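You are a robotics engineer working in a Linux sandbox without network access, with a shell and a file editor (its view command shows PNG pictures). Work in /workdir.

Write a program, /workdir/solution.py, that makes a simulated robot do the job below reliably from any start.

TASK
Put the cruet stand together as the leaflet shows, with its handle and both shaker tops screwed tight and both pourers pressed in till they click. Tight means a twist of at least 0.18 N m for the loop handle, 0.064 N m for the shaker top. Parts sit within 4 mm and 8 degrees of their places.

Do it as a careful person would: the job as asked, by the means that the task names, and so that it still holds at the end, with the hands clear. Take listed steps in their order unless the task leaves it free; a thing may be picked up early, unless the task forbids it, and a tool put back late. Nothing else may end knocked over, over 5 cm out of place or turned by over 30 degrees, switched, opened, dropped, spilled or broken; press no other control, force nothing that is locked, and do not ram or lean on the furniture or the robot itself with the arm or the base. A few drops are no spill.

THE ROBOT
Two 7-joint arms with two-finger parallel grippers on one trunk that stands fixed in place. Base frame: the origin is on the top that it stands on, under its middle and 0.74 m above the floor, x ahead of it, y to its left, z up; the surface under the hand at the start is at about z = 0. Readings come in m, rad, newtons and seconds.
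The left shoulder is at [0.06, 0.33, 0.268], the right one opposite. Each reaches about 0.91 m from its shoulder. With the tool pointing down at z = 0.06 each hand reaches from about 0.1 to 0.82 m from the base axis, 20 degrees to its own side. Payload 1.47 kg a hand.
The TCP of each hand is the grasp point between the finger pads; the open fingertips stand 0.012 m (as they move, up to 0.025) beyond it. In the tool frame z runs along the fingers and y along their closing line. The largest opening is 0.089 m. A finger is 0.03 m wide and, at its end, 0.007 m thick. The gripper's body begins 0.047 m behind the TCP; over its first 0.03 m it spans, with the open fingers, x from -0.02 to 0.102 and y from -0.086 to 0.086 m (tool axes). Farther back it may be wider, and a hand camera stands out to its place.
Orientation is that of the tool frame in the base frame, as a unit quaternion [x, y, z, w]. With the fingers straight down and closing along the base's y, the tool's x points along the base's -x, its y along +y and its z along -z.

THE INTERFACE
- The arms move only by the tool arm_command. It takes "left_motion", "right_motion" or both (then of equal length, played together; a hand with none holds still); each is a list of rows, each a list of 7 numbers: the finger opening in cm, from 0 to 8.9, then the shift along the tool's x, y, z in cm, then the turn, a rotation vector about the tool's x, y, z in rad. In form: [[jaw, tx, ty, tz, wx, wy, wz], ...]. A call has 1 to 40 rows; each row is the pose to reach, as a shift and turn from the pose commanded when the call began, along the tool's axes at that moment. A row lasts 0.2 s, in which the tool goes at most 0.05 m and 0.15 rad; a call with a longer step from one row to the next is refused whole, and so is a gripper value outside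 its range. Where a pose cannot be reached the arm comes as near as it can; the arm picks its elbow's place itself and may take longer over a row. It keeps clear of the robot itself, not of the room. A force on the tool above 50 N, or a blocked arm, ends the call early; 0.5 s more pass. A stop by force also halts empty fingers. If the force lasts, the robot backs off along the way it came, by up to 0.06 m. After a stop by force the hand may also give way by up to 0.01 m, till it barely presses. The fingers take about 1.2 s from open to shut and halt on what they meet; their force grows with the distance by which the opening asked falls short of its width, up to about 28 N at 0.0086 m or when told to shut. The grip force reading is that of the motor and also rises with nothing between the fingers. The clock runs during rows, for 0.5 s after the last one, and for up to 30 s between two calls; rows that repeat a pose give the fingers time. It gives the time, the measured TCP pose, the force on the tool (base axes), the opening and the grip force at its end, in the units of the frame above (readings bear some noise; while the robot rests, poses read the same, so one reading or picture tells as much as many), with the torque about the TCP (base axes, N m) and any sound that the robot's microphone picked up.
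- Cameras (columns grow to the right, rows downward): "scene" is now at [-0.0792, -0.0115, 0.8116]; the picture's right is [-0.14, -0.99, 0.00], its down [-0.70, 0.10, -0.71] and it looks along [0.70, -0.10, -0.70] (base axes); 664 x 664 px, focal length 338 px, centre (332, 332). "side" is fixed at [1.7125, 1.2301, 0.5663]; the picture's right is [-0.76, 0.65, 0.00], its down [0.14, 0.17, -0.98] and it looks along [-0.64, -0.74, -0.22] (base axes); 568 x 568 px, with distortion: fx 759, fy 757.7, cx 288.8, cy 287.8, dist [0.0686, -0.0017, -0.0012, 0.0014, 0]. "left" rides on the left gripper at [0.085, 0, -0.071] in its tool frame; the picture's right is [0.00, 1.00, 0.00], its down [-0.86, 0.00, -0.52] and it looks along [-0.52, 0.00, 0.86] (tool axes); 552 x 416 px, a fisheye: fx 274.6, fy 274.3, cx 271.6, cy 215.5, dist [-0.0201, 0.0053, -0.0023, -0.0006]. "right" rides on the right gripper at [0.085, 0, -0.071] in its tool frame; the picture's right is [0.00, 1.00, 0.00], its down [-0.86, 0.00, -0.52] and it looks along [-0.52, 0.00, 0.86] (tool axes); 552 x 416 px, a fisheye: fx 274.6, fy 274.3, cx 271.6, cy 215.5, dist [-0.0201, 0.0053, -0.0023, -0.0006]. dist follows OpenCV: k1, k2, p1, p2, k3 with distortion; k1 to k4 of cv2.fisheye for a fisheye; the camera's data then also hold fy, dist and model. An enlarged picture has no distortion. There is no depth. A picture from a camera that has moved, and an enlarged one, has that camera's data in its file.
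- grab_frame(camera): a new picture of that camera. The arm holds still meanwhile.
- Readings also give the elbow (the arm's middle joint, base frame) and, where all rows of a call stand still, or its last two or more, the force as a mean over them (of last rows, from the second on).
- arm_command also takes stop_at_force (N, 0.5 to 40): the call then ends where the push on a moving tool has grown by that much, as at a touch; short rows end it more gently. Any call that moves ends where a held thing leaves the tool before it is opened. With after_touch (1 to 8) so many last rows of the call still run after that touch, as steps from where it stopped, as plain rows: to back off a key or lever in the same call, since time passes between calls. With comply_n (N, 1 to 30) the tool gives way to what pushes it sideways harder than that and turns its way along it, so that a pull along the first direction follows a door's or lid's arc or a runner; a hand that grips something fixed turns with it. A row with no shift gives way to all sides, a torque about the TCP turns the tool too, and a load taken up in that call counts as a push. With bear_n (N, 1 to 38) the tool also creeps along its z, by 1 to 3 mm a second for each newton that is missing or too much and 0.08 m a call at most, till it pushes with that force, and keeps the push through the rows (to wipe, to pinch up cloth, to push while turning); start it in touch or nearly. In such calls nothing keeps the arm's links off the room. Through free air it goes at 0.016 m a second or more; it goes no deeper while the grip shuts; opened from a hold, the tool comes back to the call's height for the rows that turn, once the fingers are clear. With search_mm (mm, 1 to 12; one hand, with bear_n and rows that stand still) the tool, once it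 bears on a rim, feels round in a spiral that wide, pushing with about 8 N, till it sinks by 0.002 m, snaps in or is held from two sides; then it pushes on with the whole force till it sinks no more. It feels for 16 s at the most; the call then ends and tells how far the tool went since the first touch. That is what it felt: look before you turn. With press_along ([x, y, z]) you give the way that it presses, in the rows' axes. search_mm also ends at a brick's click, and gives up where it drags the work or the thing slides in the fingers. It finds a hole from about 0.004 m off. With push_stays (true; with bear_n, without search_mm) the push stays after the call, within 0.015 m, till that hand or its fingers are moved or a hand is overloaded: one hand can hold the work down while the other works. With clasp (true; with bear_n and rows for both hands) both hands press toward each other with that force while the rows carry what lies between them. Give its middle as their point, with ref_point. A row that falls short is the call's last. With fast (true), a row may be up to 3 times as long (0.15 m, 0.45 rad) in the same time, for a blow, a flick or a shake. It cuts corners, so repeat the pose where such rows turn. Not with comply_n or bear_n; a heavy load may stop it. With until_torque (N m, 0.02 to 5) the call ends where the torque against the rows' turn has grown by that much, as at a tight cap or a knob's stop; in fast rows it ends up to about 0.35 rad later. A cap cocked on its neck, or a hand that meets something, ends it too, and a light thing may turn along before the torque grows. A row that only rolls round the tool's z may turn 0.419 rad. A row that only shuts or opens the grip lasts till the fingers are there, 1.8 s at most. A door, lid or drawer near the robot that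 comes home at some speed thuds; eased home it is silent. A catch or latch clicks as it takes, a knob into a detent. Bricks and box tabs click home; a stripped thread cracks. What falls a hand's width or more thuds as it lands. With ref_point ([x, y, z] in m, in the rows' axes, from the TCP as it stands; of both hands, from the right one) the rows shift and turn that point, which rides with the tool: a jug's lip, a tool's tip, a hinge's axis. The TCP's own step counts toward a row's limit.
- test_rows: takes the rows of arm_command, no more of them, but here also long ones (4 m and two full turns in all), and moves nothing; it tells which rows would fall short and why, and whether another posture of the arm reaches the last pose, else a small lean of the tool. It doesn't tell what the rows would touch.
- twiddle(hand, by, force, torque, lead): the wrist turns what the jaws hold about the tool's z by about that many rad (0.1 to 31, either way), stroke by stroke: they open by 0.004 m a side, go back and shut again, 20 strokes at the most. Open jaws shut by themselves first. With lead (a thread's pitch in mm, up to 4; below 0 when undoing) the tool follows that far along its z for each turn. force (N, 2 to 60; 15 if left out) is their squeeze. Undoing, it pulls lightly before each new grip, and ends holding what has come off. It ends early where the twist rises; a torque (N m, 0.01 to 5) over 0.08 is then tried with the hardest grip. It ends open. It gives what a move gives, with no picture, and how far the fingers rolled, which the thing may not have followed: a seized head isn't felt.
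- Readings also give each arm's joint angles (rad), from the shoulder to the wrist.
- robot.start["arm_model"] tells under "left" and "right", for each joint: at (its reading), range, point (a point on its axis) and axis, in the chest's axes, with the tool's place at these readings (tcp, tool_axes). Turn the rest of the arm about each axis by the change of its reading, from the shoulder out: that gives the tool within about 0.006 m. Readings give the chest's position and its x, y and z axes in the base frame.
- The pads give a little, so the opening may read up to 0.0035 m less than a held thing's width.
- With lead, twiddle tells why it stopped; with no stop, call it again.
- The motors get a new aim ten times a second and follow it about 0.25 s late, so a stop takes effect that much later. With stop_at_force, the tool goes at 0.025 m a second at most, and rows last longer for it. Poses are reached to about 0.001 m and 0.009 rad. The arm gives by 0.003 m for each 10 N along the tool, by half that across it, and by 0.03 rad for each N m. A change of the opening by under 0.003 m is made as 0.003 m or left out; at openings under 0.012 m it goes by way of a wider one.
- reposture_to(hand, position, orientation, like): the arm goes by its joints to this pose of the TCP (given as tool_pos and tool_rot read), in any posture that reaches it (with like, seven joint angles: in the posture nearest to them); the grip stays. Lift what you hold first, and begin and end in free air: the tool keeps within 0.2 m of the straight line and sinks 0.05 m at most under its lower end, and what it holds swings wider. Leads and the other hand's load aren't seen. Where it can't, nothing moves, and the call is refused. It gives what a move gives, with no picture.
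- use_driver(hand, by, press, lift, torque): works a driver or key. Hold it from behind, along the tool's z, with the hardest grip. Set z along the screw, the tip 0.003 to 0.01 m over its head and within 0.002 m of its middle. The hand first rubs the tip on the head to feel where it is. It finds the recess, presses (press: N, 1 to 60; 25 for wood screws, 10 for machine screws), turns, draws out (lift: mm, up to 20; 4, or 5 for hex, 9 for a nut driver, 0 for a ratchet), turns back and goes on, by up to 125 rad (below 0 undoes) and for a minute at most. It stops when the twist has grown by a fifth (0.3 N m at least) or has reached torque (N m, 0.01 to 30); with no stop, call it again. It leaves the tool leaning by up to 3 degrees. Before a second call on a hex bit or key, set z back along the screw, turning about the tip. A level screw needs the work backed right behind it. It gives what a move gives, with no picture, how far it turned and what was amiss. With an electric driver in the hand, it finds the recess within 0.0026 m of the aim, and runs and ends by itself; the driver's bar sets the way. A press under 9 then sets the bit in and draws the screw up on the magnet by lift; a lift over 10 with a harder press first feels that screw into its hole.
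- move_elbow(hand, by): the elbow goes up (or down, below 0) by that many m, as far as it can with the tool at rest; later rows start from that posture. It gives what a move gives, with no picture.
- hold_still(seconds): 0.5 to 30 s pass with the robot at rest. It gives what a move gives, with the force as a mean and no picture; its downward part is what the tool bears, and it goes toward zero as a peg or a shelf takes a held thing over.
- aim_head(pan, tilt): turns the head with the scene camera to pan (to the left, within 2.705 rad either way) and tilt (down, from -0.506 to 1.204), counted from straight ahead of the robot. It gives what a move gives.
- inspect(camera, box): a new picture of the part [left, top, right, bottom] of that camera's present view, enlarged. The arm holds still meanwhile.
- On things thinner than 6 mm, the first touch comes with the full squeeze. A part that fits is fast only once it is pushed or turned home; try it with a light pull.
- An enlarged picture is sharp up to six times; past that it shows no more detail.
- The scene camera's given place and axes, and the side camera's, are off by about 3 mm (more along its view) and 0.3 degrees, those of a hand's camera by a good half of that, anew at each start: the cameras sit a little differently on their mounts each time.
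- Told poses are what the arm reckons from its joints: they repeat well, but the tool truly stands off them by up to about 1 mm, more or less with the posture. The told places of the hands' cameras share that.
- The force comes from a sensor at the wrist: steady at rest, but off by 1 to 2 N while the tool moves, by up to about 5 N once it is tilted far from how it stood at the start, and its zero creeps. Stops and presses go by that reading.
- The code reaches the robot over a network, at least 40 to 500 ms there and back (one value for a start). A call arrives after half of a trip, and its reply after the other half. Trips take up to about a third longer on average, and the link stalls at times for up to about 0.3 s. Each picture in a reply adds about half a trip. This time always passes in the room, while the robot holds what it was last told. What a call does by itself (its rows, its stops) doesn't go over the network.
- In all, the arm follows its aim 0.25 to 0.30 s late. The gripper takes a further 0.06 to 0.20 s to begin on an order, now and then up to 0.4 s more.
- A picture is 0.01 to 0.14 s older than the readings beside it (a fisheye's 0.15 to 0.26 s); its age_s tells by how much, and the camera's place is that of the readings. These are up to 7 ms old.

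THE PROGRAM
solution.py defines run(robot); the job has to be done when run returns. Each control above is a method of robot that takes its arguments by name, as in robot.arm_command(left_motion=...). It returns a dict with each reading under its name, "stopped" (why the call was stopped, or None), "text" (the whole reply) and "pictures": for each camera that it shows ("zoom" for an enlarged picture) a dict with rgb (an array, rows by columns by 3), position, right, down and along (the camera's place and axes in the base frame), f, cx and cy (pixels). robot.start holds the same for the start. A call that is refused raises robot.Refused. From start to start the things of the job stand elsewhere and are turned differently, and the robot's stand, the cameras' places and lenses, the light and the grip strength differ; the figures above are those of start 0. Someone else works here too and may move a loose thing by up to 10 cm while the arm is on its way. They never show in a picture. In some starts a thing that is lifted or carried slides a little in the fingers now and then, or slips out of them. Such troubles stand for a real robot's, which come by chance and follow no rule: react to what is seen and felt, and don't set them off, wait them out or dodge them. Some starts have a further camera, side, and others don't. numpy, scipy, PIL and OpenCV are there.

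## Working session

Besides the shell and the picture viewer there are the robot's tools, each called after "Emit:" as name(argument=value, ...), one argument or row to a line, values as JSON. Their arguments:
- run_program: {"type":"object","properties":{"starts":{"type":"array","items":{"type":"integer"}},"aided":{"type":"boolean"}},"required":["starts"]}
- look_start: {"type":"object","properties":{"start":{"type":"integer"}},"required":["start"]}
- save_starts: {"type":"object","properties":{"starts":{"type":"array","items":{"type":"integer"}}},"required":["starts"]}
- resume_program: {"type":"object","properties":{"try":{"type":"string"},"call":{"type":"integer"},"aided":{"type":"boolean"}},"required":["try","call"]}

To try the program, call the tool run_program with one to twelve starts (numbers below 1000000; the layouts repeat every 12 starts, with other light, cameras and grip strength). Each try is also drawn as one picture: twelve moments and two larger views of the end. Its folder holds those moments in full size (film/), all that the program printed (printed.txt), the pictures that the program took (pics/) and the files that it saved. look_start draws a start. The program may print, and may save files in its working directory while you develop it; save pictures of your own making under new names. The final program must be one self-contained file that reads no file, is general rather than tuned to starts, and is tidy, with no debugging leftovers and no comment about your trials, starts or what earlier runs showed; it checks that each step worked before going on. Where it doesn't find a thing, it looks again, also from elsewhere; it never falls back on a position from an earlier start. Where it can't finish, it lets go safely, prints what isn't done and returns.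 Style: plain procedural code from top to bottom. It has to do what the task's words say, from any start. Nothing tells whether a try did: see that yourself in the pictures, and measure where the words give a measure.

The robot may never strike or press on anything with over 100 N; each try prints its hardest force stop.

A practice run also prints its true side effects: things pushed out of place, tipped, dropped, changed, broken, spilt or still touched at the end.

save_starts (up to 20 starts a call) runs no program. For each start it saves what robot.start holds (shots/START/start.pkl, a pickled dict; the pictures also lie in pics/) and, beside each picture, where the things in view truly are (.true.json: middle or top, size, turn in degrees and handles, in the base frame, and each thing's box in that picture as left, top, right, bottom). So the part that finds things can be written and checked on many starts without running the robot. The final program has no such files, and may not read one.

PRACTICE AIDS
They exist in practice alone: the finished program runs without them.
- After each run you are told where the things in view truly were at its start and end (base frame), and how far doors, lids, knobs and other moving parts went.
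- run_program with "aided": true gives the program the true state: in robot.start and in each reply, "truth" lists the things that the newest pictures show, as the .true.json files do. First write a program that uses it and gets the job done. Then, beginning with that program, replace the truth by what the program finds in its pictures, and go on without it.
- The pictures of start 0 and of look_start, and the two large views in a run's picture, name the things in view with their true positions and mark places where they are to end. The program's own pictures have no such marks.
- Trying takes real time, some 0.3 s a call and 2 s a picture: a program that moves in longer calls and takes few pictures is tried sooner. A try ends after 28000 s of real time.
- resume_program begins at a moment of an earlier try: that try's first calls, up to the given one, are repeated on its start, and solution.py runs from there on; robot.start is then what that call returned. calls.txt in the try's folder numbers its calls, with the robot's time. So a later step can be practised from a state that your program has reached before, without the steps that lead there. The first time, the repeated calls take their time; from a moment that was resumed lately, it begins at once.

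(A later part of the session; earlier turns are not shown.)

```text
truly, at the start (base frame, m): cruet stand dish middle [0.637, -0.096, 0.044], turned 179.0 degrees; ring carrier middle [0.498, -0.452, 0.038], turned 80.0 degrees; oil cruet middle [0.659, -0.424, 0.059], turned 80.0 degrees; vinegar cruet middle [0.456, 0.109, 0.059], turned 87.0 degrees; salt shaker middle [0.556, 0.104, 0.035], turned 87.0 degrees; pepper shaker middle [0.646, -0.503, 0.035], turned 80.0 degrees; toothpick holder middle [0.646, 0.095, 0.038], turned 87.0 degrees; loop handle middle [0.574, -0.566, 0.052], turned 80.0 degrees; pourer middle [0.459, 0.224, 0.016], turned -68.0 degrees; pourer middle [0.51, 0.162, 0.016], turned 151.0 degrees; shaker top middle [0.583, 0.154, 0.013], turned 40.0 degrees; shaker top middle [0.664, 0.19, 0.013], turned 177.0 degrees; cruet leaflet middle [0.232, -0.117, 0.133], turned 92.0 degrees; right cruet tray middle [0.56, 0.174, 0.008], turned 87.0 degrees; red staff t-shirt middle [0.513, 0.487, 0.044], its own corners (two of the hem, then the upper outer ends) [[0.521, 0.392, 0.005], [0.494, 0.497, 0.002], [0.642, 0.406, 0.012], [0.453, 0.417, 0.001]], the middle of its top edge [0.545, 0.597, 0.005], 12% lying open
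truly, at the end (base frame, m): cruet stand dish middle [0.501, -0.07, 0.044], turned -170.0 degrees; ring carrier middle [0.5, -0.062, 0.04], turned -170.0 degrees; oil cruet middle [0.659, -0.424, 0.059], turned 80.0 degrees; vinegar cruet middle [0.456, 0.109, 0.059], turned 87.0 degrees; salt shaker middle [0.556, 0.104, 0.035], turned 87.0 degrees; pepper shaker middle [0.644, -0.502, 0.169], turned 80.0 degrees; toothpick holder middle [0.493, -0.019, 0.04], turned -53.0 degrees; loop handle middle [0.501, -0.07, 0.122], turned -168.0 degrees; pourer middle [0.457, 0.222, 0.016], turned -154.0 degrees; pourer middle [0.509, 0.16, 0.016], turned -126.0 degrees; shaker top middle [0.583, 0.154, 0.013], turned 40.0 degrees; shaker top middle [0.664, 0.19, 0.013], turned 177.0 degrees; left cruet tray middle [0.548, -0.481, 0.01], turned 80.0 degrees; red staff t-shirt middle [0.513, 0.487, 0.044], its own corners (two of the hem, then the upper outer ends) [[0.521, 0.392, 0.005], [0.494, 0.497, 0.002], [0.642, 0.406, 0.012], [0.453, 0.417, 0.001]], the middle of its top edge [0.545, 0.597, 0.005], 12% lying open; right cruet tray middle [0.56, 0.174, 0.008], turned 87.0 degrees
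F[-0.9, 0.3, 0.0] T0.05 w40.4 g0
265 release<fill_ring l [492.9, -19.6, 130.1, 50.1, 30.0] F[-0.5, 0.4, 0.1] T0.03 w40.4 g0
   LOOK holder [493.0, -19.0, 6.0, -53.0, 0.0]
   present [(4, 0)]
268 travel<park l [492.8, -19.1, 190.7, 50.1, 30.0] F[-0.7, 0.4, 0.1] T0.04 w40.4 g0
272 travel<park l [420.4, 359.9, 341.3, 179.7, 15.1] F[-0.2, -0.4, 0.0] T0.01 w40.4 g0
   take pepper [646.0, -503.0, 68.0, -210.0, -20.0] 16.5 44
275 travel<take r [645.1, -502.2, 126.8, 149.9, -20.1] F[1.3, 0.4, 0.7] T0.04 w43.6 g0 the right upper arm leant on something, up to 18 N
276 travel<take r [646.8, -503.6, 128.7, 150.3, -20.2] F[1.3, 0.4, 0.4] T0.03 w43.6 g0 the right upper arm leant on something, up to 20 N
   LOOK pepper [646.0, -503.0, 4.0, 80.0, 0.0]
277 take<fill_ring r [646.7, -503.6, 104.3, 150.3, -20.0] F[1.0, 0.6, 0.7] T0.03 w43.6 g0 the right upper arm leant on something, up to 23 N
278 take<fill_ring r [645.7, -502.9, 101.4, 149.7, -20.0] F[1.0, 0.5, 0.8] T0.04 w43.6 g0 the right upper arm leant on something, up to 20 N
280 take<fill_ring r [646.7, -503.0, 68.3, 149.8, -19.8] F[1.0, 0.4, 0.7] T0.03 w43.6 g0 the right upper arm leant on something, up to 28 N
282 set_jaws<take r [646.6, -502.5, 68.9, 149.9, -20.1] F[0.3, 0.8, 1.6] T0.03 w32.0 g28 the right upper arm leant on something, up to 30 N
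   NO GOOD PATH [ 646. -503.   68. -210.  -20.] [451. -52. 126.  -0. -20.] [-0.244  1.011 -0.143  0.942  0.185  1.543  0.147]
284 travel<fill_ring r [644.8, -501.9, 203.6, 149.8, -19.8] F[1.1, 0.6, -0.7] T0.04 w32.0 g28 the right upper arm leant on something, up to 66 N hardest press of base, trunk or arm so far: 65 N
Traceback (most recent call last):
  File "solution.py", line 985, in run
    fill_ring(name)
    ~~~~~~~~~^^^^^^
  File "solution.py", line 860, in fill_ring
    travel(hand, carrying_to(hand, raised(ring_pose(name), 55), *goal[3:]))
    ~~~~~~^^^^^^^^^^^^^^^^^^^^^^^^^^^^^^^^^^^^^^^^^^^^^^^^^^^^^^^^^^^^^^^^^
  File "solution.py", line 355, in travel
    glide(hand, corner, 25 if held else 45)
    ~~~~~^^^^^^^^^^^^^^^^^^^^^^^^^^^^^^^^^^
  File "solution.py", line 301, in glide
    raise RuntimeError(f'the {hand} hand did not get where it should: {stopped or "it fell short"}')
RuntimeError: the right hand did not get where it should: it fell short

start 11: the program ran to its end; ended at 926 s after 527 calls; force stops 0; side effects: none; picture: runs/026_start11/film.png
truly, at the start (base frame, m): cruet stand dish middle [0.524, -0.066, 0.044], turned 64.0 degrees; ring carrier middle [0.431, -0.323, 0.038], turned 92.0 degrees; oil cruet middle [0.583, -0.263, 0.059], turned 92.0 degrees; vinegar cruet middle [0.397, 0.255, 0.059], turned 90.0 degrees; salt shaker middle [0.497, 0.255, 0.035], turned 90.0 degrees; pepper shaker middle [0.586, -0.343, 0.035], turned 92.0 degrees; toothpick holder middle [0.587, 0.25, 0.038], turned 90.0 degrees; loop handle middle [0.528, -0.42, 0.052], turned 92.0 degrees; pourer middle [0.514, 0.468, 0.014], turned 93.0 degrees; pourer middle [0.441, 0.425, 0.016], turned -75.0 degrees; shaker top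 middle [0.478, 0.334, 0.013], turned 153.0 degrees; shaker top middle [0.401, 0.365, 0.013], turned -43.0 degrees; cruet leaflet middle [0.164, 0.015, 0.133], turned 88.0 degrees; right cruet tray middle [0.497, 0.325, 0.008], turned 90.0 degrees
truly, at the end (base frame, m): cruet stand dish middle [0.503, 0.007, 0.044], turned 140.0 degrees; ring carrier middle [0.497, 0.013, 0.04], turned -130.0 degrees; oil cruet middle [0.549, 0.016, 0.061], turned 81.0 degrees; vinegar cruet middle [0.503, -0.04, 0.061], turned 27.0 degrees; salt shaker middle [0.513, 0.061, 0.037], turned 102.0 degrees; pepper shaker middle [0.452, -0.012, 0.037], turned -108.0 degrees; toothpick holder middle [0.464, 0.042, 0.04], turned -30.0 degrees; loop handle middle [0.503, 0.007, 0.122], turned -129.0 degrees; pourer middle [0.503, -0.04, 0.131], turned -112.0 degrees; pourer middle [0.549, 0.016, 0.131], turned 44.0 degrees; shaker top middle [0.513, 0.061, 0.065], turned -175.0 degrees; shaker top middle [0.452, -0.012, 0.065], turned -71.0 degrees; left cruet tray middle [0.486, -0.341, 0.01], turned 92.0 degrees; right cruet tray middle [0.497, 0.325, 0.008], turned 90.0 degrees; red staff t-shirt middle [0.462, 0.637, 0.044], its own corners (two of the hem, then the upper outer ends) [[0.471, 0.543, 0.005], [0.443, 0.647, 0.002], [0.592, 0.556, 0.012], [0.403, 0.567, 0.001]], the middle of its top edge [0.495, 0.748, 0.005], 12% lying open
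17. 155. 150.   0.] 12.61735123481428
895 travel<fit_pourer l [547.3, 17.6, 209.4, 149.9, -0.1] F[0.1, -0.5, -0.2] T0.01 w11.5 g0 the left upper arm leant on something, up to 14 N
   LOOK pourer 2 [548.0, 17.0, 105.0, 45.0, 0.0]
   LOOK oil [548.0, 17.0, 6.0, 83.0, 0.0]
897 fit_pourer<run l [548.1, 18.1, 174.7, 150.0, -0.2] F[0.5, -0.2, -0.3] T0.0 w11.5 g0
899 fit_pourer<run l [549.1, 16.7, 155.5, 150.0, 0.3] F[0.0, -0.5, 0.8] T0.01 w11.5 g0 stopped in row 10 (left hand): the force on the tool changed by as much as was asked; the commanded pose now lies on the row's line, as far along as the tool got
901 push<fit_pourer l [548.9, 16.1, 154.7, 150.0, 0.2] F[-0.3, -0.5, 7.2] T0.01 w11.5 g1
902 push<fit_pourer l [549.4, 15.7, 154.3, 150.0, 0.3] F[-0.6, -0.3, 10.1] T0.01 w11.5 g0
903 push<fit_pourer l [549.7, 15.5, 153.5, 150.0, 0.5] F[-2.4, 0.2, 15.1] T0.0 w12.6 g2 heard: snap
904 push<fit_pourer l [549.6, 15.5, 153.5, 150.0, 0.5] F[-2.6, 0.2, 16.6] T-0.01 w12.9 g2
906 push<fit_pourer l [549.2, 15.7, 153.4, 150.0, 0.6] F[-1.7, 0.0, 16.2] T0.0 w12.9 g2
907 push<fit_pourer l [549.2, 15.9, 153.3, 150.0, 0.6] F[-1.2, -0.1, 16.2] T0.01 w12.9 g2
908 push<fit_pourer l [549.5, 15.6, 153.1, 150.0, 0.9] F[-2.9, 0.5, 23.2] T0.0 w13.3 g4
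909 push<fit_pourer l [549.2, 15.5, 153.1, 150.0, 1.0] F[-1.6, 0.5, 23.0] T-0.01 w13.3 g4
911 push<fit_pourer l [549.1, 15.5, 152.8, 150.0, 1.4] F[-1.0, 0.6, 23.9] T0.03 w16.3 g7
913 push<fit_pourer l [549.6, 15.6, 153.4, 150.1, 1.4] F[-2.4, 1.4, 30.6] T-0.01 w10.0 g8
914 push<fit_pourer l [549.6, 15.9, 153.4, 150.0, 1.5] F[-1.9, 0.4, 30.4] T0.0 w10.0 g8
915 push<fit_pourer l [549.4, 15.9, 153.4, 150.0, 1.6] F[-0.7, 0.0, 31.3] T0.0 w10.0 g9
916 push<fit_pourer l [549.6, 15.9, 153.3, 150.1, 1.8] F[-2.0, 0.9, 37.4] T-0.01 w10.0 g8
918 push<fit_pourer l [549.7, 15.8, 153.3, 150.1, 1.9] F[-2.0, 0.8, 37.1] T-0.01 w10.0 g9
919 push<fit_pourer l [549.4, 15.8, 153.3, 150.1, 2.0] F[-0.4, 0.6, 36.5] T-0.01 w10.0 g8
920 push<fit_pourer l [549.4, 16.0, 153.3, 150.1, 2.1] F[-0.3, -0.4, 37.4] T0.0 w10.0 g8
921 fit_pourer<run l [549.6, 16.5, 162.8, 150.0, 1.7] F[0.2, -0.2, 0.0] T0.0 w11.5 g0 stopped in row 3 (left hand): the held thing left the tool; the commanded pose is now the measured one
923 fit_pourer<run l [548.3, 17.1, 210.2, 150.0, 0.1] F[0.2, -0.2, -0.2] T0.0 w11.5 g0
   LOOK pourer 2 [549.0, 16.0, 104.0, 44.0, 0.0]
   LOOK oil [549.0, 16.0, 6.0, 81.0, 0.0]
926 travel<park l [419.3, 359.6, 340.7, 179.8, 15.2] F[0.0, -0.2, 0.0] T0.02 w11.5 g0
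```

```bash
cd /workdir; ls; wc -l dev/p/*.py; cat dev/p/1_head.py dev/p/2_arm.py
```

```text
__pycache__
dev
pics
runs
shots
solution.py
start0
  100 dev/p/1_head.py
  156 dev/p/2_arm.py
  129 dev/p/3_move.py
  134 dev/p/4_see.py
   97 dev/p/4z_aided.py
  361 dev/p/5_task.py
   16 dev/p/6_run.py
  993 total
"""Puts the cruet stand together in the leaflet's order.

Lengths are in mm and angles in degrees, in the robot's base frame. A hand's pose
is [x, y, z, yaw, pitch]: with pitch > 0 the wrist leans toward the azimuth yaw,
and the hand's camera is on the far side of the fingers. A thing's pose is
[x, y, z, yaw, tilt] of the middle of its foot; its axis leans by tilt toward yaw.
"""
import cv2
import numpy as np
from scipy.spatial import cKDTree
from scipy.spatial.transform import Rotation

HANDS = ('left', 'right')
TRAY_FLOOR, DISH_FLOOR = 4.0, 6.0

# Outlines of the round things, as (radius, height) from the foot up.
PROFILE = {
    'dish': [(81.5, 0), (81.5, 12)],
    'cruet': [(21, 0), (21, 68), (10.5, 96), (10.5, 110)],
    'shaker': [(16, 0), (16, 50), (12, 50), (12, 61)],
    'holder': [(14, 0), (14, 52), (11, 52), (11, 68)],
    'top': [(16, 0), (16, 13.5), (10, 17), (3, 18)],
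    'pourer': [(6.8, 0), (7, 12), (12, 12), (12, 24), (4, 27), (2.3, 54)],
    'socket': [(11.5, 0), (11.5, 12)],
    'handle': [(8, 0), (8, 48)],
}
SHAPE = {'oil': 'cruet', 'vinegar': 'cruet', 'salt': 'shaker', 'pepper': 'shaker'}
# The carrier's rings, as (x, y, outer radius) from its sleeve.
RINGS = {'holder': (0, -52.2, 18.1), 'salt': (-46.6, -27.4, 20.1), 'pepper': (46.6, -27.4, 20.1),
         'oil': (-35.8, 28.1, 25.1), 'vinegar': (35.8, 28.1, 25.1)}

state = {}   # the robot, its last reply and what each hand was last told
things = {}  # name -> pose, as last seen
fixed = {}   # name -> points on the trays and on whatever else is in the way


def shape(name):
    """The kind of body that a name such as 'salt' or 'top 2' stands for."""
    word = name.split()[0]
    return SHAPE.get(word, word)


def turn(yaw, tilt):
    """Rotation matrices: tilt about y, then yaw about z."""
    angles = np.stack(np.broadcast_arrays(yaw, tilt), -1).astype(float)
    flat = Rotation.from_euler('ZY', angles.reshape(-1, 2), degrees=True).as_matrix()
    return flat.reshape(angles.shape[:-1] + (3, 3))


def tool_axes(pose):
    pose = np.asarray(pose, float)
    return turn(pose[..., 3], pose[..., 4] + 180)


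def heading(yaw):
    a = np.radians(yaw)
    return np.stack([np.cos(a), np.sin(a), 0 * a], -1)


def wrap(angle, period=360):
    return (angle + period / 2) % period - period / 2


def raised(pose, by):
    return np.asarray(pose, float) + [0, 0, by, 0, 0]


def line(a, b, step):
    """Points from a to b, both included, no farther apart than step."""
    a, b = np.asarray(a, float), np.asarray(b, float)
    return np.linspace(a, b, int(np.ceil(np.linalg.norm(b - a) / step)) + 1)


def circle(radius, z, x=0.0, y=0.0, step=4.0):
    count = max(6, int(2 * np.pi * radius / step))
    return heading(np.arange(count) * 360 / count) * radius + [x, y, z]


def skin(name):
    """Points on a thing's surface, in its own frame."""
    kind = shape(name)
    outline = PROFILE.get(kind, [])
    parts = [circle(r, z) for a, b in zip(outline, outline[1:]) for r, z in line(a, b, 6)]
    if kind == 'dish':
        parts += [circle(5, z) for z in range(10, 89, 6)]
    if kind == 'carrier':
        parts += [circle(12, z) for z in range(2, 69, 6)]
        parts += [circle(r, z, x, y) for x, y, r in RINGS.values() for z in (0, 32)]
    if kind == 'handle':
        parts += [circle(r, y)[:, [0, 2, 1]] + [0, 0, 71.5] for r, y in ((24.5, 0), (21, -4), (21, 4))]
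    return np.vstack(parts)


def placed(points, pose):
    return points @ turn(pose[3], pose[4]).T + pose[:3]


def obstacles(*but):
    clouds = [placed(skin(n), p) for n, p in things.items() if n not in but]
    return np.vstack(clouds + list(fixed.values()))


# ---------------------------------------------------------------- arms

def call(control, **args):
    reply = getattr(state['robot'], control)(**args)
    if 'left_tool_pos' in reply:
        state['reply'] = reply
    return reply


def reading(hand, what):
    return np.array(state['reply'][f'{hand}_{what}'], float)


def measured(hand):
    """The TCP's place and the tool's axes as they read now."""
    return reading(hand, 'tool_pos') * 1000, Rotation.from_quat(reading(hand, 'tool_rot')).as_matrix()


def shoulder(hand):
    return state['model'][hand]['points'][0]


def middle_yaw(hand, place):
    """The yaw at which the last joint is in the middle of its range."""
    d = np.asarray(place, float)[..., :2] - shoulder(hand)[:2]
    return np.degrees(np.arctan2(d[..., 1], d[..., 0])) + (180 if hand == 'left' else -180)


def within_wrist(hand, poses):
    """The same poses, with their yaw counted as the wrist can take it."""
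    poses = np.array(poses, float)
    middle = middle_yaw(hand, poses)
    poses[..., 3] = middle + wrap(poses[..., 3] - middle)
    return poses


def actual(hand):
    """The hand's pose as it reads now."""
    place, axes = measured(hand)
    yaw = np.degrees(np.arctan2(-axes[0, 1], axes[1, 1]))
    near = state['pose'][hand][3]
    pitch = np.degrees(np.arctan2(axes[2, 0], -axes[2, 2]))
    return np.array([*place, near + wrap(yaw - near), pitch])


def begin(robot):
    state.update(robot=robot, reply=robot.start, model={}, pose={}, aim={}, jaw={}, held={})
    chest = np.array(robot.start['chest position']) * 1000
    chest_axes = np.array(robot.start['chest axes']).T
    for hand in HANDS:
        arm = robot.start['arm_model'][hand]
        axes = np.array(arm['axis']) @ chest_axes.T
        state['model'][hand] = dict(
            at=np.array(arm['at']), limits=np.array(arm['range']).T,
            points=np.array(arm['point']) * 1000 @ chest_axes.T + chest,
            axes=axes / np.linalg.norm(axes, axis=1, keepdims=True),
            tcp=chest_axes @ arm['tcp'] * 1000 + chest,
            tool=Rotation.from_matrix(chest_axes @ np.array(arm['tool_axes']).T).as_matrix())
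        roll = np.degrees(reading(hand, 'joint angles')[6]) * (1 if hand == 'left' else -1)
        state['pose'][hand] = np.array([0, 0, 0, middle_yaw(hand, measured(hand)[0]) + roll, 0])
        state['pose'][hand] = actual(hand)
        state['aim'][hand] = measured(hand)
        state['jaw'][hand] = min(89.0, reading(hand, 'gripper_width') * 1000)
        state['held'][hand] = None


def forward(hand, joints):
    """For rows of joint angles: the TCP, the tool's axes, and each joint's point and axis."""
    arm = state['model'][hand]
    spin, shift = np.tile(np.eye(3), (len(joints), 1, 1)), np.zeros((len(joints), 3))
    points, axes = [], []
    for j in range(7):
        points.append(spin @ arm['points'][j] + shift)
        axes.append(spin @ arm['axes'][j])
        step = Rotation.from_rotvec(axes[j] * (joints[:, j:j + 1] - arm['at'][j])).as_matrix()
        shift = np.einsum('nij,nj->ni', step, shift - points[j]) + points[j]
        spin = step @ spin
    return spin @ arm['tcp'] + shift, spin @ arm['tool'], np.stack(points, 1), np.stack(axes, 1)


def follow(hand, joints, poses, rounds):
    """The joint angles that take the arm on to these poses by the least motion, and how far it falls short."""
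    low, high = state['model'][hand]['limits']
    wanted = tool_axes(poses)
    for left in range(rounds, -1, -1):
        tcp, tool, points, axes = forward(hand, joints)
        miss = np.hstack([poses[:, :3] - tcp, 300 * Rotation.from_matrix(wanted @ tool.transpose(0, 2, 1)).as_rotvec()])
        if left:
            gain = np.concatenate([np.cross(axes, tcp[:, None] - points), 300 * axes], 2)
            step = (gain @ np.linalg.solve(gain.transpose(0, 2, 1) @ gain + 100 * np.eye(6), miss[..., None]))[..., 0]
            step /= np.maximum(1, np.abs(step).max(1, keepdims=True) / 0.4)
            joints = np.clip(joints + step, low + 0.1, high - 0.1)
    return joints, np.linalg.norm(miss, axis=1)


def postures(hand, poses):
    """Elbow-up joint angles for these poses, and whether each pose is reached with room to spare."""
    poses = np.atleast_2d(poses)
    side = 1 if hand == 'left' else -1
    middle = middle_yaw(hand, poses)
    joints = np.tile([0, 0.1, 0, 1.8, 0, 1.2, 0], (len(poses), 1))
    joints[:, 0] = -side * np.radians(wrap(middle - 180))
    joints[:, 6] = side * np.radians(np.clip(poses[:, 3] - middle, -150, 150))
    for share in (0, 0.35, 0.7):
        joints, _ = follow(hand, joints, poses * [1, 1, 1, 1, share], 3)
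    joints, short = follow(hand, joints, poses, 6)
    return joints, (short < 0.5) & (joints[:, 3] > 0.45) & (np.abs(joints[:, 6]) < 2.7) & (joints[:, 5] > 0.2)


def hand_boxes(opening):
    """Boxes round the gripper, as rows of x, |y| and height over the TCP, each from and to."""
    o = opening / 2
    t = 55 - np.sqrt(55 ** 2 - (o - 8.5) ** 2)
    return np.array([
        (-15, 15, o, o + 8, t - 24.5, t - 16), (-16, 16, o, o + 15, t - 16, t + 14),
        (-13, 13, 0, o + 27, t + 14, t + 25), (-13, 13, 0, 0.8 * o + 43, t + 25, 40),
        (-13, 13, 0, 0.67 * o + 57, 40, 78), (-28, 30, 0, 52, 47, 80), (-38, 38, 0, 52, 80, 150),
        (-56, -33, 0, 17, 81, 118), (72, 107, 0, 25, 64, 100), (37, 92, 0, 20, 88, 130),
        (-45, 45, 0, 45, 150, 290)])


def room(poses, opening, points, links=None):
    """The gap between the gripper at each pose and the nearest of the points; with links, the forearm's too."""
    poses = np.atleast_2d(poses)
    boxes = hand_boxes(opening)
    gaps = []
    for i, pose in enumerate(poses):
        axes = tool_axes(pose)
        local = (points - pose[:3]) @ axes * [1, 1, -1]
        local[:, 1] = np.abs(local[:, 1])
        local = local[(np.abs(local - [25, 0, 130]) < [125, 130, 200]).all(1)][:, None]
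        outside = np.maximum(np.maximum(boxes[:, 0::2] - local, local - boxes[:, 1::2]), 0)
        gap = np.sqrt((outside ** 2).sum(-1).min(initial=40 ** 2))
        low = pose[2] + np.minimum(boxes[5:, 0] * axes[2, 0], boxes[5:, 1] * axes[2, 0]) - boxes[5:, 4] * axes[2, 2]
        gap = min(gap, low.min() - TRAY_FLOOR)
        if links is not None:
            forearm = np.linspace(links[i, 5], links[i, 3], 6)[:4]
            gap = min(gap, np.sqrt(((points[:, None] - forearm) ** 2).sum(-1).min()) - 60)
        gaps.append(gap)
    return np.array(gaps)


def merit(hand, poses, opening, points, lift=110):
    """The least gap on the way straight down to each pose; -100 where the arm does not reach."""
    poses = np.atleast_2d(poses)
    joints, good = postures(hand, poses)
    good &= postures(hand, raised(poses, min(lift, 70)))[1]
    gaps = np.full(len(poses), -100.0)
    if good.any():
        gaps[good] = room(poses[good], opening, points, forward(hand, joints[good])[2])
    for height in np.arange(lift, 0, -14):
        good &= gaps > 0
        gaps[good] = np.minimum(gaps[good], room(raised(poses[good], height), opening, points))
    return gaps
```

```bash
cd /workdir; cat dev/p/3_move.py dev/p/4_see.py dev/p/4z_aided.py
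```

```text
# ---------------------------------------------------------------- moves

def send(hand, poses, **options):
    """Plays the poses as one call, and keeps track of the pose that the arm has been told."""
    poses = np.atleast_2d(poses)
    place, axes = state['aim'][hand]
    turns = Rotation.from_matrix(axes.T @ tool_axes(poses)).as_rotvec()
    rows = np.hstack([np.full((len(poses), 1), state['jaw'][hand] / 10), (poses[:, :3] - place) @ axes / 10, turns])
    reply = call('arm_command', **{f'{hand}_motion': rows.tolist()}, **options)
    state['pose'][hand] = poses[-1]
    state['aim'][hand] = poses[-1, :3], tool_axes(poses[-1])
    if reply['stopped'] or 'bear_n' in options:
        state['pose'][hand] = poses[len(poses) // 2]
        state['pose'][hand] = actual(hand)
        state['aim'][hand] = measured(hand)
    return reply


def move(hand, goal, step=35, swing=8, **options):
    """Goes straight to the goal, by at most step mm and swing degrees a row. Returns why it stopped, if it did."""
    start = state['pose'][hand]
    span = np.asarray(goal, float) - start
    count = int(max(1, np.ceil(np.linalg.norm(span[:3]) / step), np.ceil(np.linalg.norm(span[3:]) / swing)))
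    poses = np.linspace(start, goal, count + 1)[1:]
    for part in np.array_split(poses, int(np.ceil(max(count / 39, np.linalg.norm(span[3:]) / 185)))):
        stopped = send(hand, np.vstack([part, part[-1]]), **options)['stopped']
        if stopped:
            return stopped
    return None


def glide(hand, goal, step=35, swing=8):
    """A move through free air. Where the hand ends tells how far off the told pose has crept."""
    stopped = move(hand, goal, step, swing)
    place, axes = measured(hand)
    aim_place, aim_axes = state['aim'][hand]
    off = np.linalg.norm(place - aim_place)
    share = 1 if off > 1.5 else 0.3
    twist = Rotation.from_matrix(axes @ aim_axes.T).as_rotvec()
    state['aim'][hand] = aim_place + share * (place - aim_place), Rotation.from_rotvec(share * twist).as_matrix() @ aim_axes
    if stopped or off > 25:
        state['pose'][hand] = actual(hand)
        raise RuntimeError(f'the {hand} hand did not get where it should: {stopped or "it fell short"}')
    if off > 1.5:
        move(hand, goal)


def set_jaws(hand, opening):
    """Opens or shuts the fingers; returns the opening that they reach."""
    state['jaw'][hand] = opening
    call('arm_command', **{f'{hand}_motion': [[opening / 10, 0, 0, 0, 0, 0, 0]] * 2})
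    return reading(hand, 'gripper_width') * 1000


def path_is_good(hand, corners, points, margin):
    """Whether the arm can follow the corners, with the hand and what it holds clear of the points."""
    poses = np.vstack([line(a, b, 20) for a, b in zip(corners, corners[1:])])
    level = np.vstack([line(a, b, 20) for a, b in zip(corners[1:-2], corners[2:-1])])
    opening = reading(hand, 'gripper_width') * 1000
    if room(level, opening, points).min() < margin:
        return False
    if state['held'][hand]:
        name, place, axes = state['held'][hand]
        load = skin(name)[::3] @ axes.T + place
        swept = np.einsum('nij,kj->nki', tool_axes(level), load) + level[:, None, :3]
        if swept[..., 2].min() < margin or cKDTree(points).query(swept, distance_upper_bound=margin)[0].min() < margin:
            return False
    joints = [reading(hand, 'joint angles')[None]]
    for pose in poses:
        angles, short = follow(hand, joints[-1], pose[None], 2)
        if short[0] > 2 or np.abs(angles - joints[-1]).max() > 0.7:
            return False
        joints.append(angles)
    return room(poses, opening, fixed['trunk'], forward(hand, np.vstack(joints[1:]))[2]).min() > 0


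def travel(hand, goal):
    """Takes the hand up, over and down to the goal, no higher than it has to; at worst high up and close in."""
    start, goal = state['pose'][hand], np.asarray(goal, float)
    if np.abs(goal - start).max() < 12:
        return glide(hand, goal)
    held = state['held'][hand]
    points = obstacles(held and held[0])
    hub = shoulder(hand) + 470 * heading(middle_yaw(hand, (start + goal) / 2) + 180)
    upright = start[4] if held and start[4] == goal[4] else 0
    heights = np.arange(min(start[2], goal[2]), 380, 20)
    for detour, height in [(d, h) for d in (False, True) for h in heights] + [(True, 330)]:
        corners = [start, raised(start, max(0, height - start[2])), raised(goal, max(0, height - goal[2])), goal]
        if detour:
            corners[2:2] = [np.array([*hub[:2], height, yaw, upright]) for yaw in (start[3], goal[3])]
        if path_is_good(hand, corners, points, 14):
            break
    else:
        print('   NO GOOD PATH',start.round(),goal.round(),reading(hand,'joint angles'))
    for corner in corners[1:]:
        if np.abs(corner - state['pose'][hand]).max() > 0.1:
            glide(hand, corner, 25 if held else 45)


def rest_pose(hand):
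    side = 1 if hand == 'left' else -1
    return np.array([420, 360 * side, 340, 180 * side, 15.0])


def park(hand):
    if np.abs(state['pose'][hand] - rest_pose(hand)).max() > 5:
        travel(hand, rest_pose(hand))


def use(hand):
    """Gets the other hand out of the way, and straightens this arm's elbow if it has wandered."""
    park(HANDS[hand == 'left'])
    if abs(reading(hand, 'joint angles')[2]) > 0.6:
        park(hand)
        pose = state['pose'][hand]
        call('reposture_to', hand=hand, position=(pose[:3] / 1000).tolist(), like=postures(hand, pose)[0][0].tolist(),
             orientation=Rotation.from_matrix(tool_axes(pose)).as_quat().tolist())
        state['aim'][hand] = measured(hand)


def push(hand, force, rest):
    """Presses till the force on the tool reads about that much more than at rest."""
    for _ in range(5):
        lack = force - (reading(hand, 'ft_force') - rest)
        if abs(lack[2]) < 1.2 and np.abs(lack[:2]).max() < 2:
            break
        move(hand, state['pose'][hand] - [*np.clip(lack * [0.25, 0.25, 0.65], -9, 9), 0, 0], step=4)


# ---------------------------------------------------------------- outlines and how well a picture shows them

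def rim(radius, z, front, back=None, x=0.0, y=0.0):
    """A round edge. It shows where the face `front` is turned to the eye, and the face `back` away from it.

    A face is given by its normal: 0 outward, 90 up, 180 inward. An edge is a set of rows, each with a point,
    the edge's direction, an offset across the line of sight, and two normals that must face the eye.
    """
    out = circle(radius, 0, step=2 + radius / 10) / radius
    normals = [out * np.cos(a) + [0, 0, np.sin(a)] for a in np.radians([front, front if back is None else back + 180])]
    return np.hstack([out * radius + [x, y, z], np.cross([0, 0, 1], out), 0 * out[:, :1], *normals])


def ridge(a, b, normal=(0, 0, 1), offset=0.0):
    """A straight edge from a to b."""
    points = line(a, b, 3)
    return np.array([[*p, *np.subtract(b, a), offset, *normal, *normal] for p in (points[1:] + points[:-1]) / 2])


def flanks(radius, a, b):
    """The two outlines of a round bar from a to b; a and b may be plain heights on the axis."""
    a, b = [p if np.ndim(p) else (0, 0, p) for p in (a, b)]
    return np.vstack([ridge(a, b, (0, 0, 0), side * radius) for side in (1, -1)])


def square(width, z):
    corners = heading(45 + 90 * np.arange(5)) * width / np.sqrt(2) + [0, 0, z]
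    return np.vstack([ridge(a, b) for a, b in zip(corners, corners[1:])])


def pillar(width, low, high):
    """The upright edges of a square bar."""
    return np.vstack([ridge(p + [0, 0, low], p + [0, 0, high], (p + [0, 0, 0]) / width)
                      for p in heading(45 + 90 * np.arange(4)) * width / np.sqrt(2)])


LOOP = heading(np.arange(-60, 241, 10))[:, [0, 2, 1]] * 20.5 + [0, 0, 71.5]
EDGES = {
    'dish': [rim(81.5, 12, 90), rim(77, 12, 90), rim(81.5, 0, 0), rim(77, 6, 180)],
    'post': [pillar(8, 10, 73), square(8, 73), flanks(3, 74, 87)],
    'carrier': [square(18, 68), square(9, 68)] + [
        edge for x, y, r in RINGS.values() for edge in
        (rim(r, 32, 90, None, x, y), rim(r - 2.6, 32, 90, None, x, y), rim(r, 24.5, 0, None, x, y), rim(r - 2.6, 24.5, 180, None, x, y))],
    'handle': [flanks(4, a, b) for a, b in zip(LOOP, LOOP[1:])] + [flanks(8, 12, 48)],
    'cruet': [flanks(21, 2, 68), rim(21, 22, 0), rim(21, 61, 0), rim(21, 0, 0), rim(10.5, 110, 90), flanks(10.5, 96, 110)],
    'shaker': [flanks(16, 2, 50), rim(16, 8, 0), rim(16, 44, 0), rim(16, 0, 0), rim(16, 50, 90), rim(12, 61, 90)],
    'holder': [flanks(14, 0, 52), rim(14, 52, 90), rim(14, 0, 0)],
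    'top': [flanks(16, 0, 13), rim(16, 0, 0), rim(16, 13.5, 45)],
    'pourer': [flanks(7, 0, 11), flanks(12, 12, 24), flanks(3.4, 28, 41), flanks(2.7, 41, 54),
               rim(7, 0, -90, 0), rim(7, 0, 0), rim(12, 12, 0), rim(12, 12, -90, 0), rim(12, 24, 0), rim(12, 24, 70, 0)],
    'socket': [rim(11.5, 12, 90), rim(7.5, 12, 90), rim(11.5, 0, 0)],
}


def edges(name):
    return np.vstack(EDGES[shape(name)])


def project(view, points):
    """Columns, rows and depths of the points in the picture."""
    seen = (points - view['eye']) @ view['axes']
    depth = np.maximum(seen[..., 2], 1)
    return view['f'] * seen[..., 0] / depth + view['cx'], view['f'] * seen[..., 1] / depth + view['cy'], depth


def prepare(picture):
    """A picture with its camera in mm, and its edges as thin lines that carry their doubled direction."""
    rgb = picture['rgb'].astype(np.float32)
    tone = cv2.GaussianBlur(np.sqrt(rgb + 8), (0, 0), 1.0)
    gx, gy = cv2.Sobel(tone, -1, 1, 0), cv2.Sobel(tone, -1, 0, 1)
    strength = gx ** 2 + gy ** 2
    channel = strength.argmax(2)[..., None]
    dx, dy = [(1000 * np.take_along_axis(g, channel, 2)[..., 0]).astype(np.int16) for g in (gx, gy)]
    thin = cv2.Canny(dx, dy, 0, 0, L2gradient=True) > 0
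    strength = strength.sum(2)
    weight = thin / (strength + 25 * np.percentile(strength, 30) + 0.5)
    lines = np.dstack([(gx ** 2 - gy ** 2).sum(2), 2 * (gx * gy).sum(2)]) * weight[..., None]
    return dict(rgb=rgb, lines={0: lines.astype(np.float32)}, eye=1000 * np.array(picture['position']),
                axes=np.array([picture[k] for k in ('right', 'down', 'along')]).T,
                f=picture['f'], cx=picture['cx'], cy=picture['cy'])


def sample(image, columns, rows):
    return cv2.remap(image, columns.astype(np.float32), rows.astype(np.float32), cv2.INTER_LINEAR)


def outline(view, model, poses):
    """For each pose and edge point: its column and row, its doubled direction, and whether it shows."""
    spin = turn(poses[:, 3], poses[:, 4]).astype(np.float32)
    eye = np.einsum('nji,nj->ni', spin, view['eye'] - poses[:, :3]).astype(np.float32)
    model = model.astype(np.float32)
    ray = model[:, :3] - eye[:, None]
    along = model[:, 3:6] / np.linalg.norm(model[:, 3:6], axis=1, keepdims=True)
    across = np.cross(along, ray)
    shows = ((ray * model[:, 7:10]).sum(-1) <= 0) & ((ray * model[:, 10:]).sum(-1) <= 0)
    clear = (across ** 2).sum(-1) - model[:, 6] ** 2
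    ray += across * (model[:, 6] / np.sqrt(np.maximum(clear, 1)))[..., None]
    to_camera = spin.transpose(0, 2, 1) @ view['axes'].astype(np.float32)
    ray, along = ray @ to_camera, along @ to_camera
    x, y = np.moveaxis(ray[..., :2] / np.maximum(ray[..., 2:], 1), -1, 0)
    dx, dy = along[..., 0] - x * along[..., 2], along[..., 1] - y * along[..., 2]
    length = np.sqrt(dx ** 2 + dy ** 2) + 1e-6
    columns, rows = view['f'] * x + view['cx'], view['f'] * y + view['cy']
    shows &= (clear > 1) & (np.minimum(columns, rows) > 0) & (columns < view['rgb'].shape[1]) & (rows < view['rgb'].shape[0])
    return columns, rows, np.stack([dy ** 2 - dx ** 2, -2 * dx * dy], -1) / length[..., None] ** 2, shows * length


def match(view, model, poses, slack):
    """For each pose, the share of the outline that the picture shows to within about slack mm."""
    pixels = slack * view['f'] / np.linalg.norm(np.median(poses[:, :3], 0) + [0, 0, model[:, 2].mean()] - view['eye'])
    blur = 1.4 ** max(0, round(np.log(pixels) / np.log(1.4)))
    if blur not in view['lines']:
        view['lines'][blur] = cv2.GaussianBlur(view['lines'][0], (0, 0), blur) * 2.5 * blur
    scores = []
    for part in np.array_split(poses, 1 + len(poses) * len(model) // 200000):
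        columns, rows, direction, weight = outline(view, model, part)
        fit = np.minimum((sample(view['lines'][blur], columns, rows) * direction).sum(-1), 1)
        scores.append((fit * weight).sum(1) / np.maximum(weight.sum(1), 0.35 * len(model)))
    return np.concatenate(scores)


def climb(rate, pose, moves, size, least=0.05):
    """The pose near this one that rates best. It tries mixes of the moves, in ever smaller sizes."""
    mixes = np.array(np.meshgrid(*[[0, -1, 1]] * len(moves))).reshape(len(moves), -1).T @ np.array(moves, float)
    for _ in range(60):
        rates = rate(pose + size * mixes, max(size, 0.35))
        pose = pose + size * mixes[np.argmax(rates)]
        if np.argmax(rates) == 0:
            size /= 2
            if size < least:
                break
    return pose, rates.max()


import sys
NAMES={'cruet stand dish':'dish','ring carrier':'carrier','oil cruet':'oil','vinegar cruet':'vinegar','salt shaker':'salt','pepper shaker':'pepper','toothpick holder':'holder','loop handle':'handle','pourer':'pourer','shaker top':'top'}
_call=call
VERB=[1]
def call(control,**args):
    r=_call(control,**args)
    if control=='arm_command':
        h='left' if 'left_motion' in args else 'right'
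        import re
        extra=[l for l in r['text'].split('\n') if not re.match(r'(time|left|right|chest|head)',l)]
        if VERB[0] or extra:
            f=sys._getframe(1); names=[]
            while f and len(names)<3:
                if f.f_code.co_name not in('send','move','glide'): names.append(f.f_code.co_name)
                f=f.f_back
            print(f"{r['time']:.0f} {'<'.join(names[:2])} {h[0]} {np.round(wrapyaw(actual(h)),1).tolist()} F{r[h+'_ft_force']} T{r[h+'_ft_torque'][2]} w{r[h+'_gripper_width']*1000:.1f} g{r[h+'_gripper_force']:.0f}",*[e[:200] for e in extra])
    return r
def true_poses(truth):
    out=[]
    for t in truth:
        n=NAMES.get(t['name'])
        if not n: continue
        c=np.array(t['centre'])*1000; L=t['size'][2]*1000
        p=np.array([*(c-turn(t['yaw'],t['tilt'])@[0,0,L/2]),t['yaw'],t['tilt']])
        if t['tilt']<10: p=np.array([c[0],c[1],t['foot_top_z'][0]*1000,t['yaw'],t['tilt']*1e-3])
        if n=='carrier': p[:3]+=turn(t['yaw'],0)@[0,8.55,0]
        out.append((n,p,c))
    return out
def centre(name): return placed(np.array([0,0,27. if 'pourer' in name else 9]),things[name])
def snap(hand,P,size):
    p,R=measured(hand); d=(P-p)@R-[85,0,-71]; x,y,z=d[1],d@[-0.856,0,-0.517],d@[-0.517,0,0.856]
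    rr=np.hypot(x,y); th=np.arctan2(rr,z); u,v=271.6+274.6*th*x/rr,215.5+274.6*th*y/rr
    half=min(207,274.6*np.arctan(size/np.linalg.norm(d))); u=np.clip(u,half,552-half); v=np.clip(v,half,416-half)
    return call('inspect',camera=hand,box=[int(u-half),int(v-half),int(u+half),int(v+half)])
KEPT=[]
def keep(pic,hand,names,truth):
    import pickle
    KEPT.append(dict(pic={k:(cv2.imencode('.png',v)[1] if k=='rgb' else v) for k,v in pic.items()},hand=hand,names=names,truth=truth,things={k:v.copy() for k,v in things.items()},held=state['held'][hand],tool=measured(hand),width=reading(hand,'gripper_width')*1000,time=state['reply']['time']))
    pickle.dump(KEPT[-1],open(f'k{len(KEPT):03d}.pkl','wb'))
def look(hand,*names):
    r=snap(hand,centre(names[0])+[0,0,20],110 if names[0] in('dish','carrier') else 55)
    truth=r['truth']+call('grab_frame',camera='scene')['truth']
    keep(r['pictures']['zoom'],hand,names,truth)
    T=true_poses(truth)
    if state['held'][hand]:
        name,place,axes=state['held'][hand]; tcp,tool=measured(hand); foot=tcp+tool@place; ax=(tool@axes)[:,2]
        c=[t for t in T if t[0]==name.split()[0]]
        if c:
            n,p,cc=min(c,key=lambda t:np.linalg.norm(t[1][:3]-foot)); L=np.linalg.norm(cc-p[:3])
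            if n=='carrier': print('   INHAND',name,np.round(p[:3]-foot,1).tolist(),'tilt',p[4])
            else: print('   INHAND',name,np.round(cc-(foot+ax*L),1).tolist(),'tilt',p[4],round(np.degrees(np.arccos(min(1,ax[2])))))
    for name in names:
        c=[t for t in T if t[0]==name.split()[0]]
        if not c: print('   not seen',name); continue
        n,p,cc=min(c,key=lambda t:np.linalg.norm(t[2]-centre(name)))
        if n=='pourer' and p[4]>45: p=pourer_dir([prepare(r['pictures']['zoom'])],p,cc)
        things[name]=p; print('   LOOK',name,np.round(p,1).tolist())
    return True
def survey():
    truth=list(state['robot'].start['truth'])
    fixed['trunk']=np.array([[310-u*0.53,y,u] for u in range(0,266,15) for y in range(-480,330,15)])
    for h in HANDS:
        park(h); r=call('grab_frame',camera=h); truth+=r['truth']; keep(r['pictures'][h],h,'survey',r['truth'])
        for y in (480,270,60):
            r=snap(h,np.array([530,y*(1 if h=='left' else -1),20.]),190); keep(r['pictures']['zoom'],h,'survey',r['truth'])
            if h=='left': VIEWS.append(prepare(r['pictures']['zoom']))
    survey_from(truth)
def survey_from(truth):
    for n,p,c in true_poses(truth):
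        if n in('top','pourer'):
            if any(k.startswith(n) and np.linalg.norm(centre(k)-c)<15 for k in things): continue
            if n=='pourer' and p[4]>45 and VIEWS: p=pourer_dir(VIEWS,p,c)
            n+=' 2' if n+' 1' in things else ' 1'
        things.setdefault(n,p)
    for t in truth:
        if 'tray' in t['name']:
            c=np.array(t['centre'])*1000; k=np.array([(-1,-1),(1,-1),(1,1),(-1,1),(-1,-1)])
            edge=np.vstack([line([*a*h,0],[*b*h,0],4) for a,b in zip(k,k[1:]) for h in ((132.5,162.5),(127.5,157.5))])
            fixed[t['name']]=placed(edge,[c[0],c[1],2*c[2],t['yaw'],0])
            if t['name'][0]=='r':
                state['tray']=np.array([c[0],c[1],4,t['yaw'],0])
                for i,y in enumerate((20,100)): things[f'socket {i}']=np.array([*placed(np.array([75.,y,0]),state['tray']),0,0])
                fixed['trunk']=np.array([[c[0]-205-u*0.53,y,u] for u in range(0,266,15) for y in range(-480,330,15)])
        if 't-shirt' in t['name']:
            c=np.array(t['centre'])*1000; fixed['cloth']=np.vstack([circle(r,z,c[0]+20,c[1],8) for r,z in((110,10),(105,40),(90,70),(70,100),(40,130))])

def wrapyaw(p): p[3]=wrap(p[3]); return p
def resume_survey():
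    survey_from(list(call('grab_frame',camera='scene')['truth'])+call('grab_frame',camera='left')['truth']+call('grab_frame',camera='right')['truth'])
VIEWS=[]
def pourer_dir(views,p,c):
    P=np.array([[*(c+[dx,dy,0]-turn(y,p[4])@[0,0,27]),y,p[4]] for y in range(0,360,4) for dx in (-3,-1.5,0,1.5,3) for dy in (-3,-1.5,0,1.5,3)])
    sc=np.array([match(v,edges('pourer'),P,1) for v in views]); v=views[np.argmax(sc.max(1))]
    q,s=climb(lambda P,sl:match(v,edges('pourer'),P,sl),P[np.argmax(sc.max(0))],np.eye(5)[[0,1,3]],1,0.2)
    return np.array([*(c-turn(q[3],p[4])@[0,0,27]),q[3],p[4]])
```

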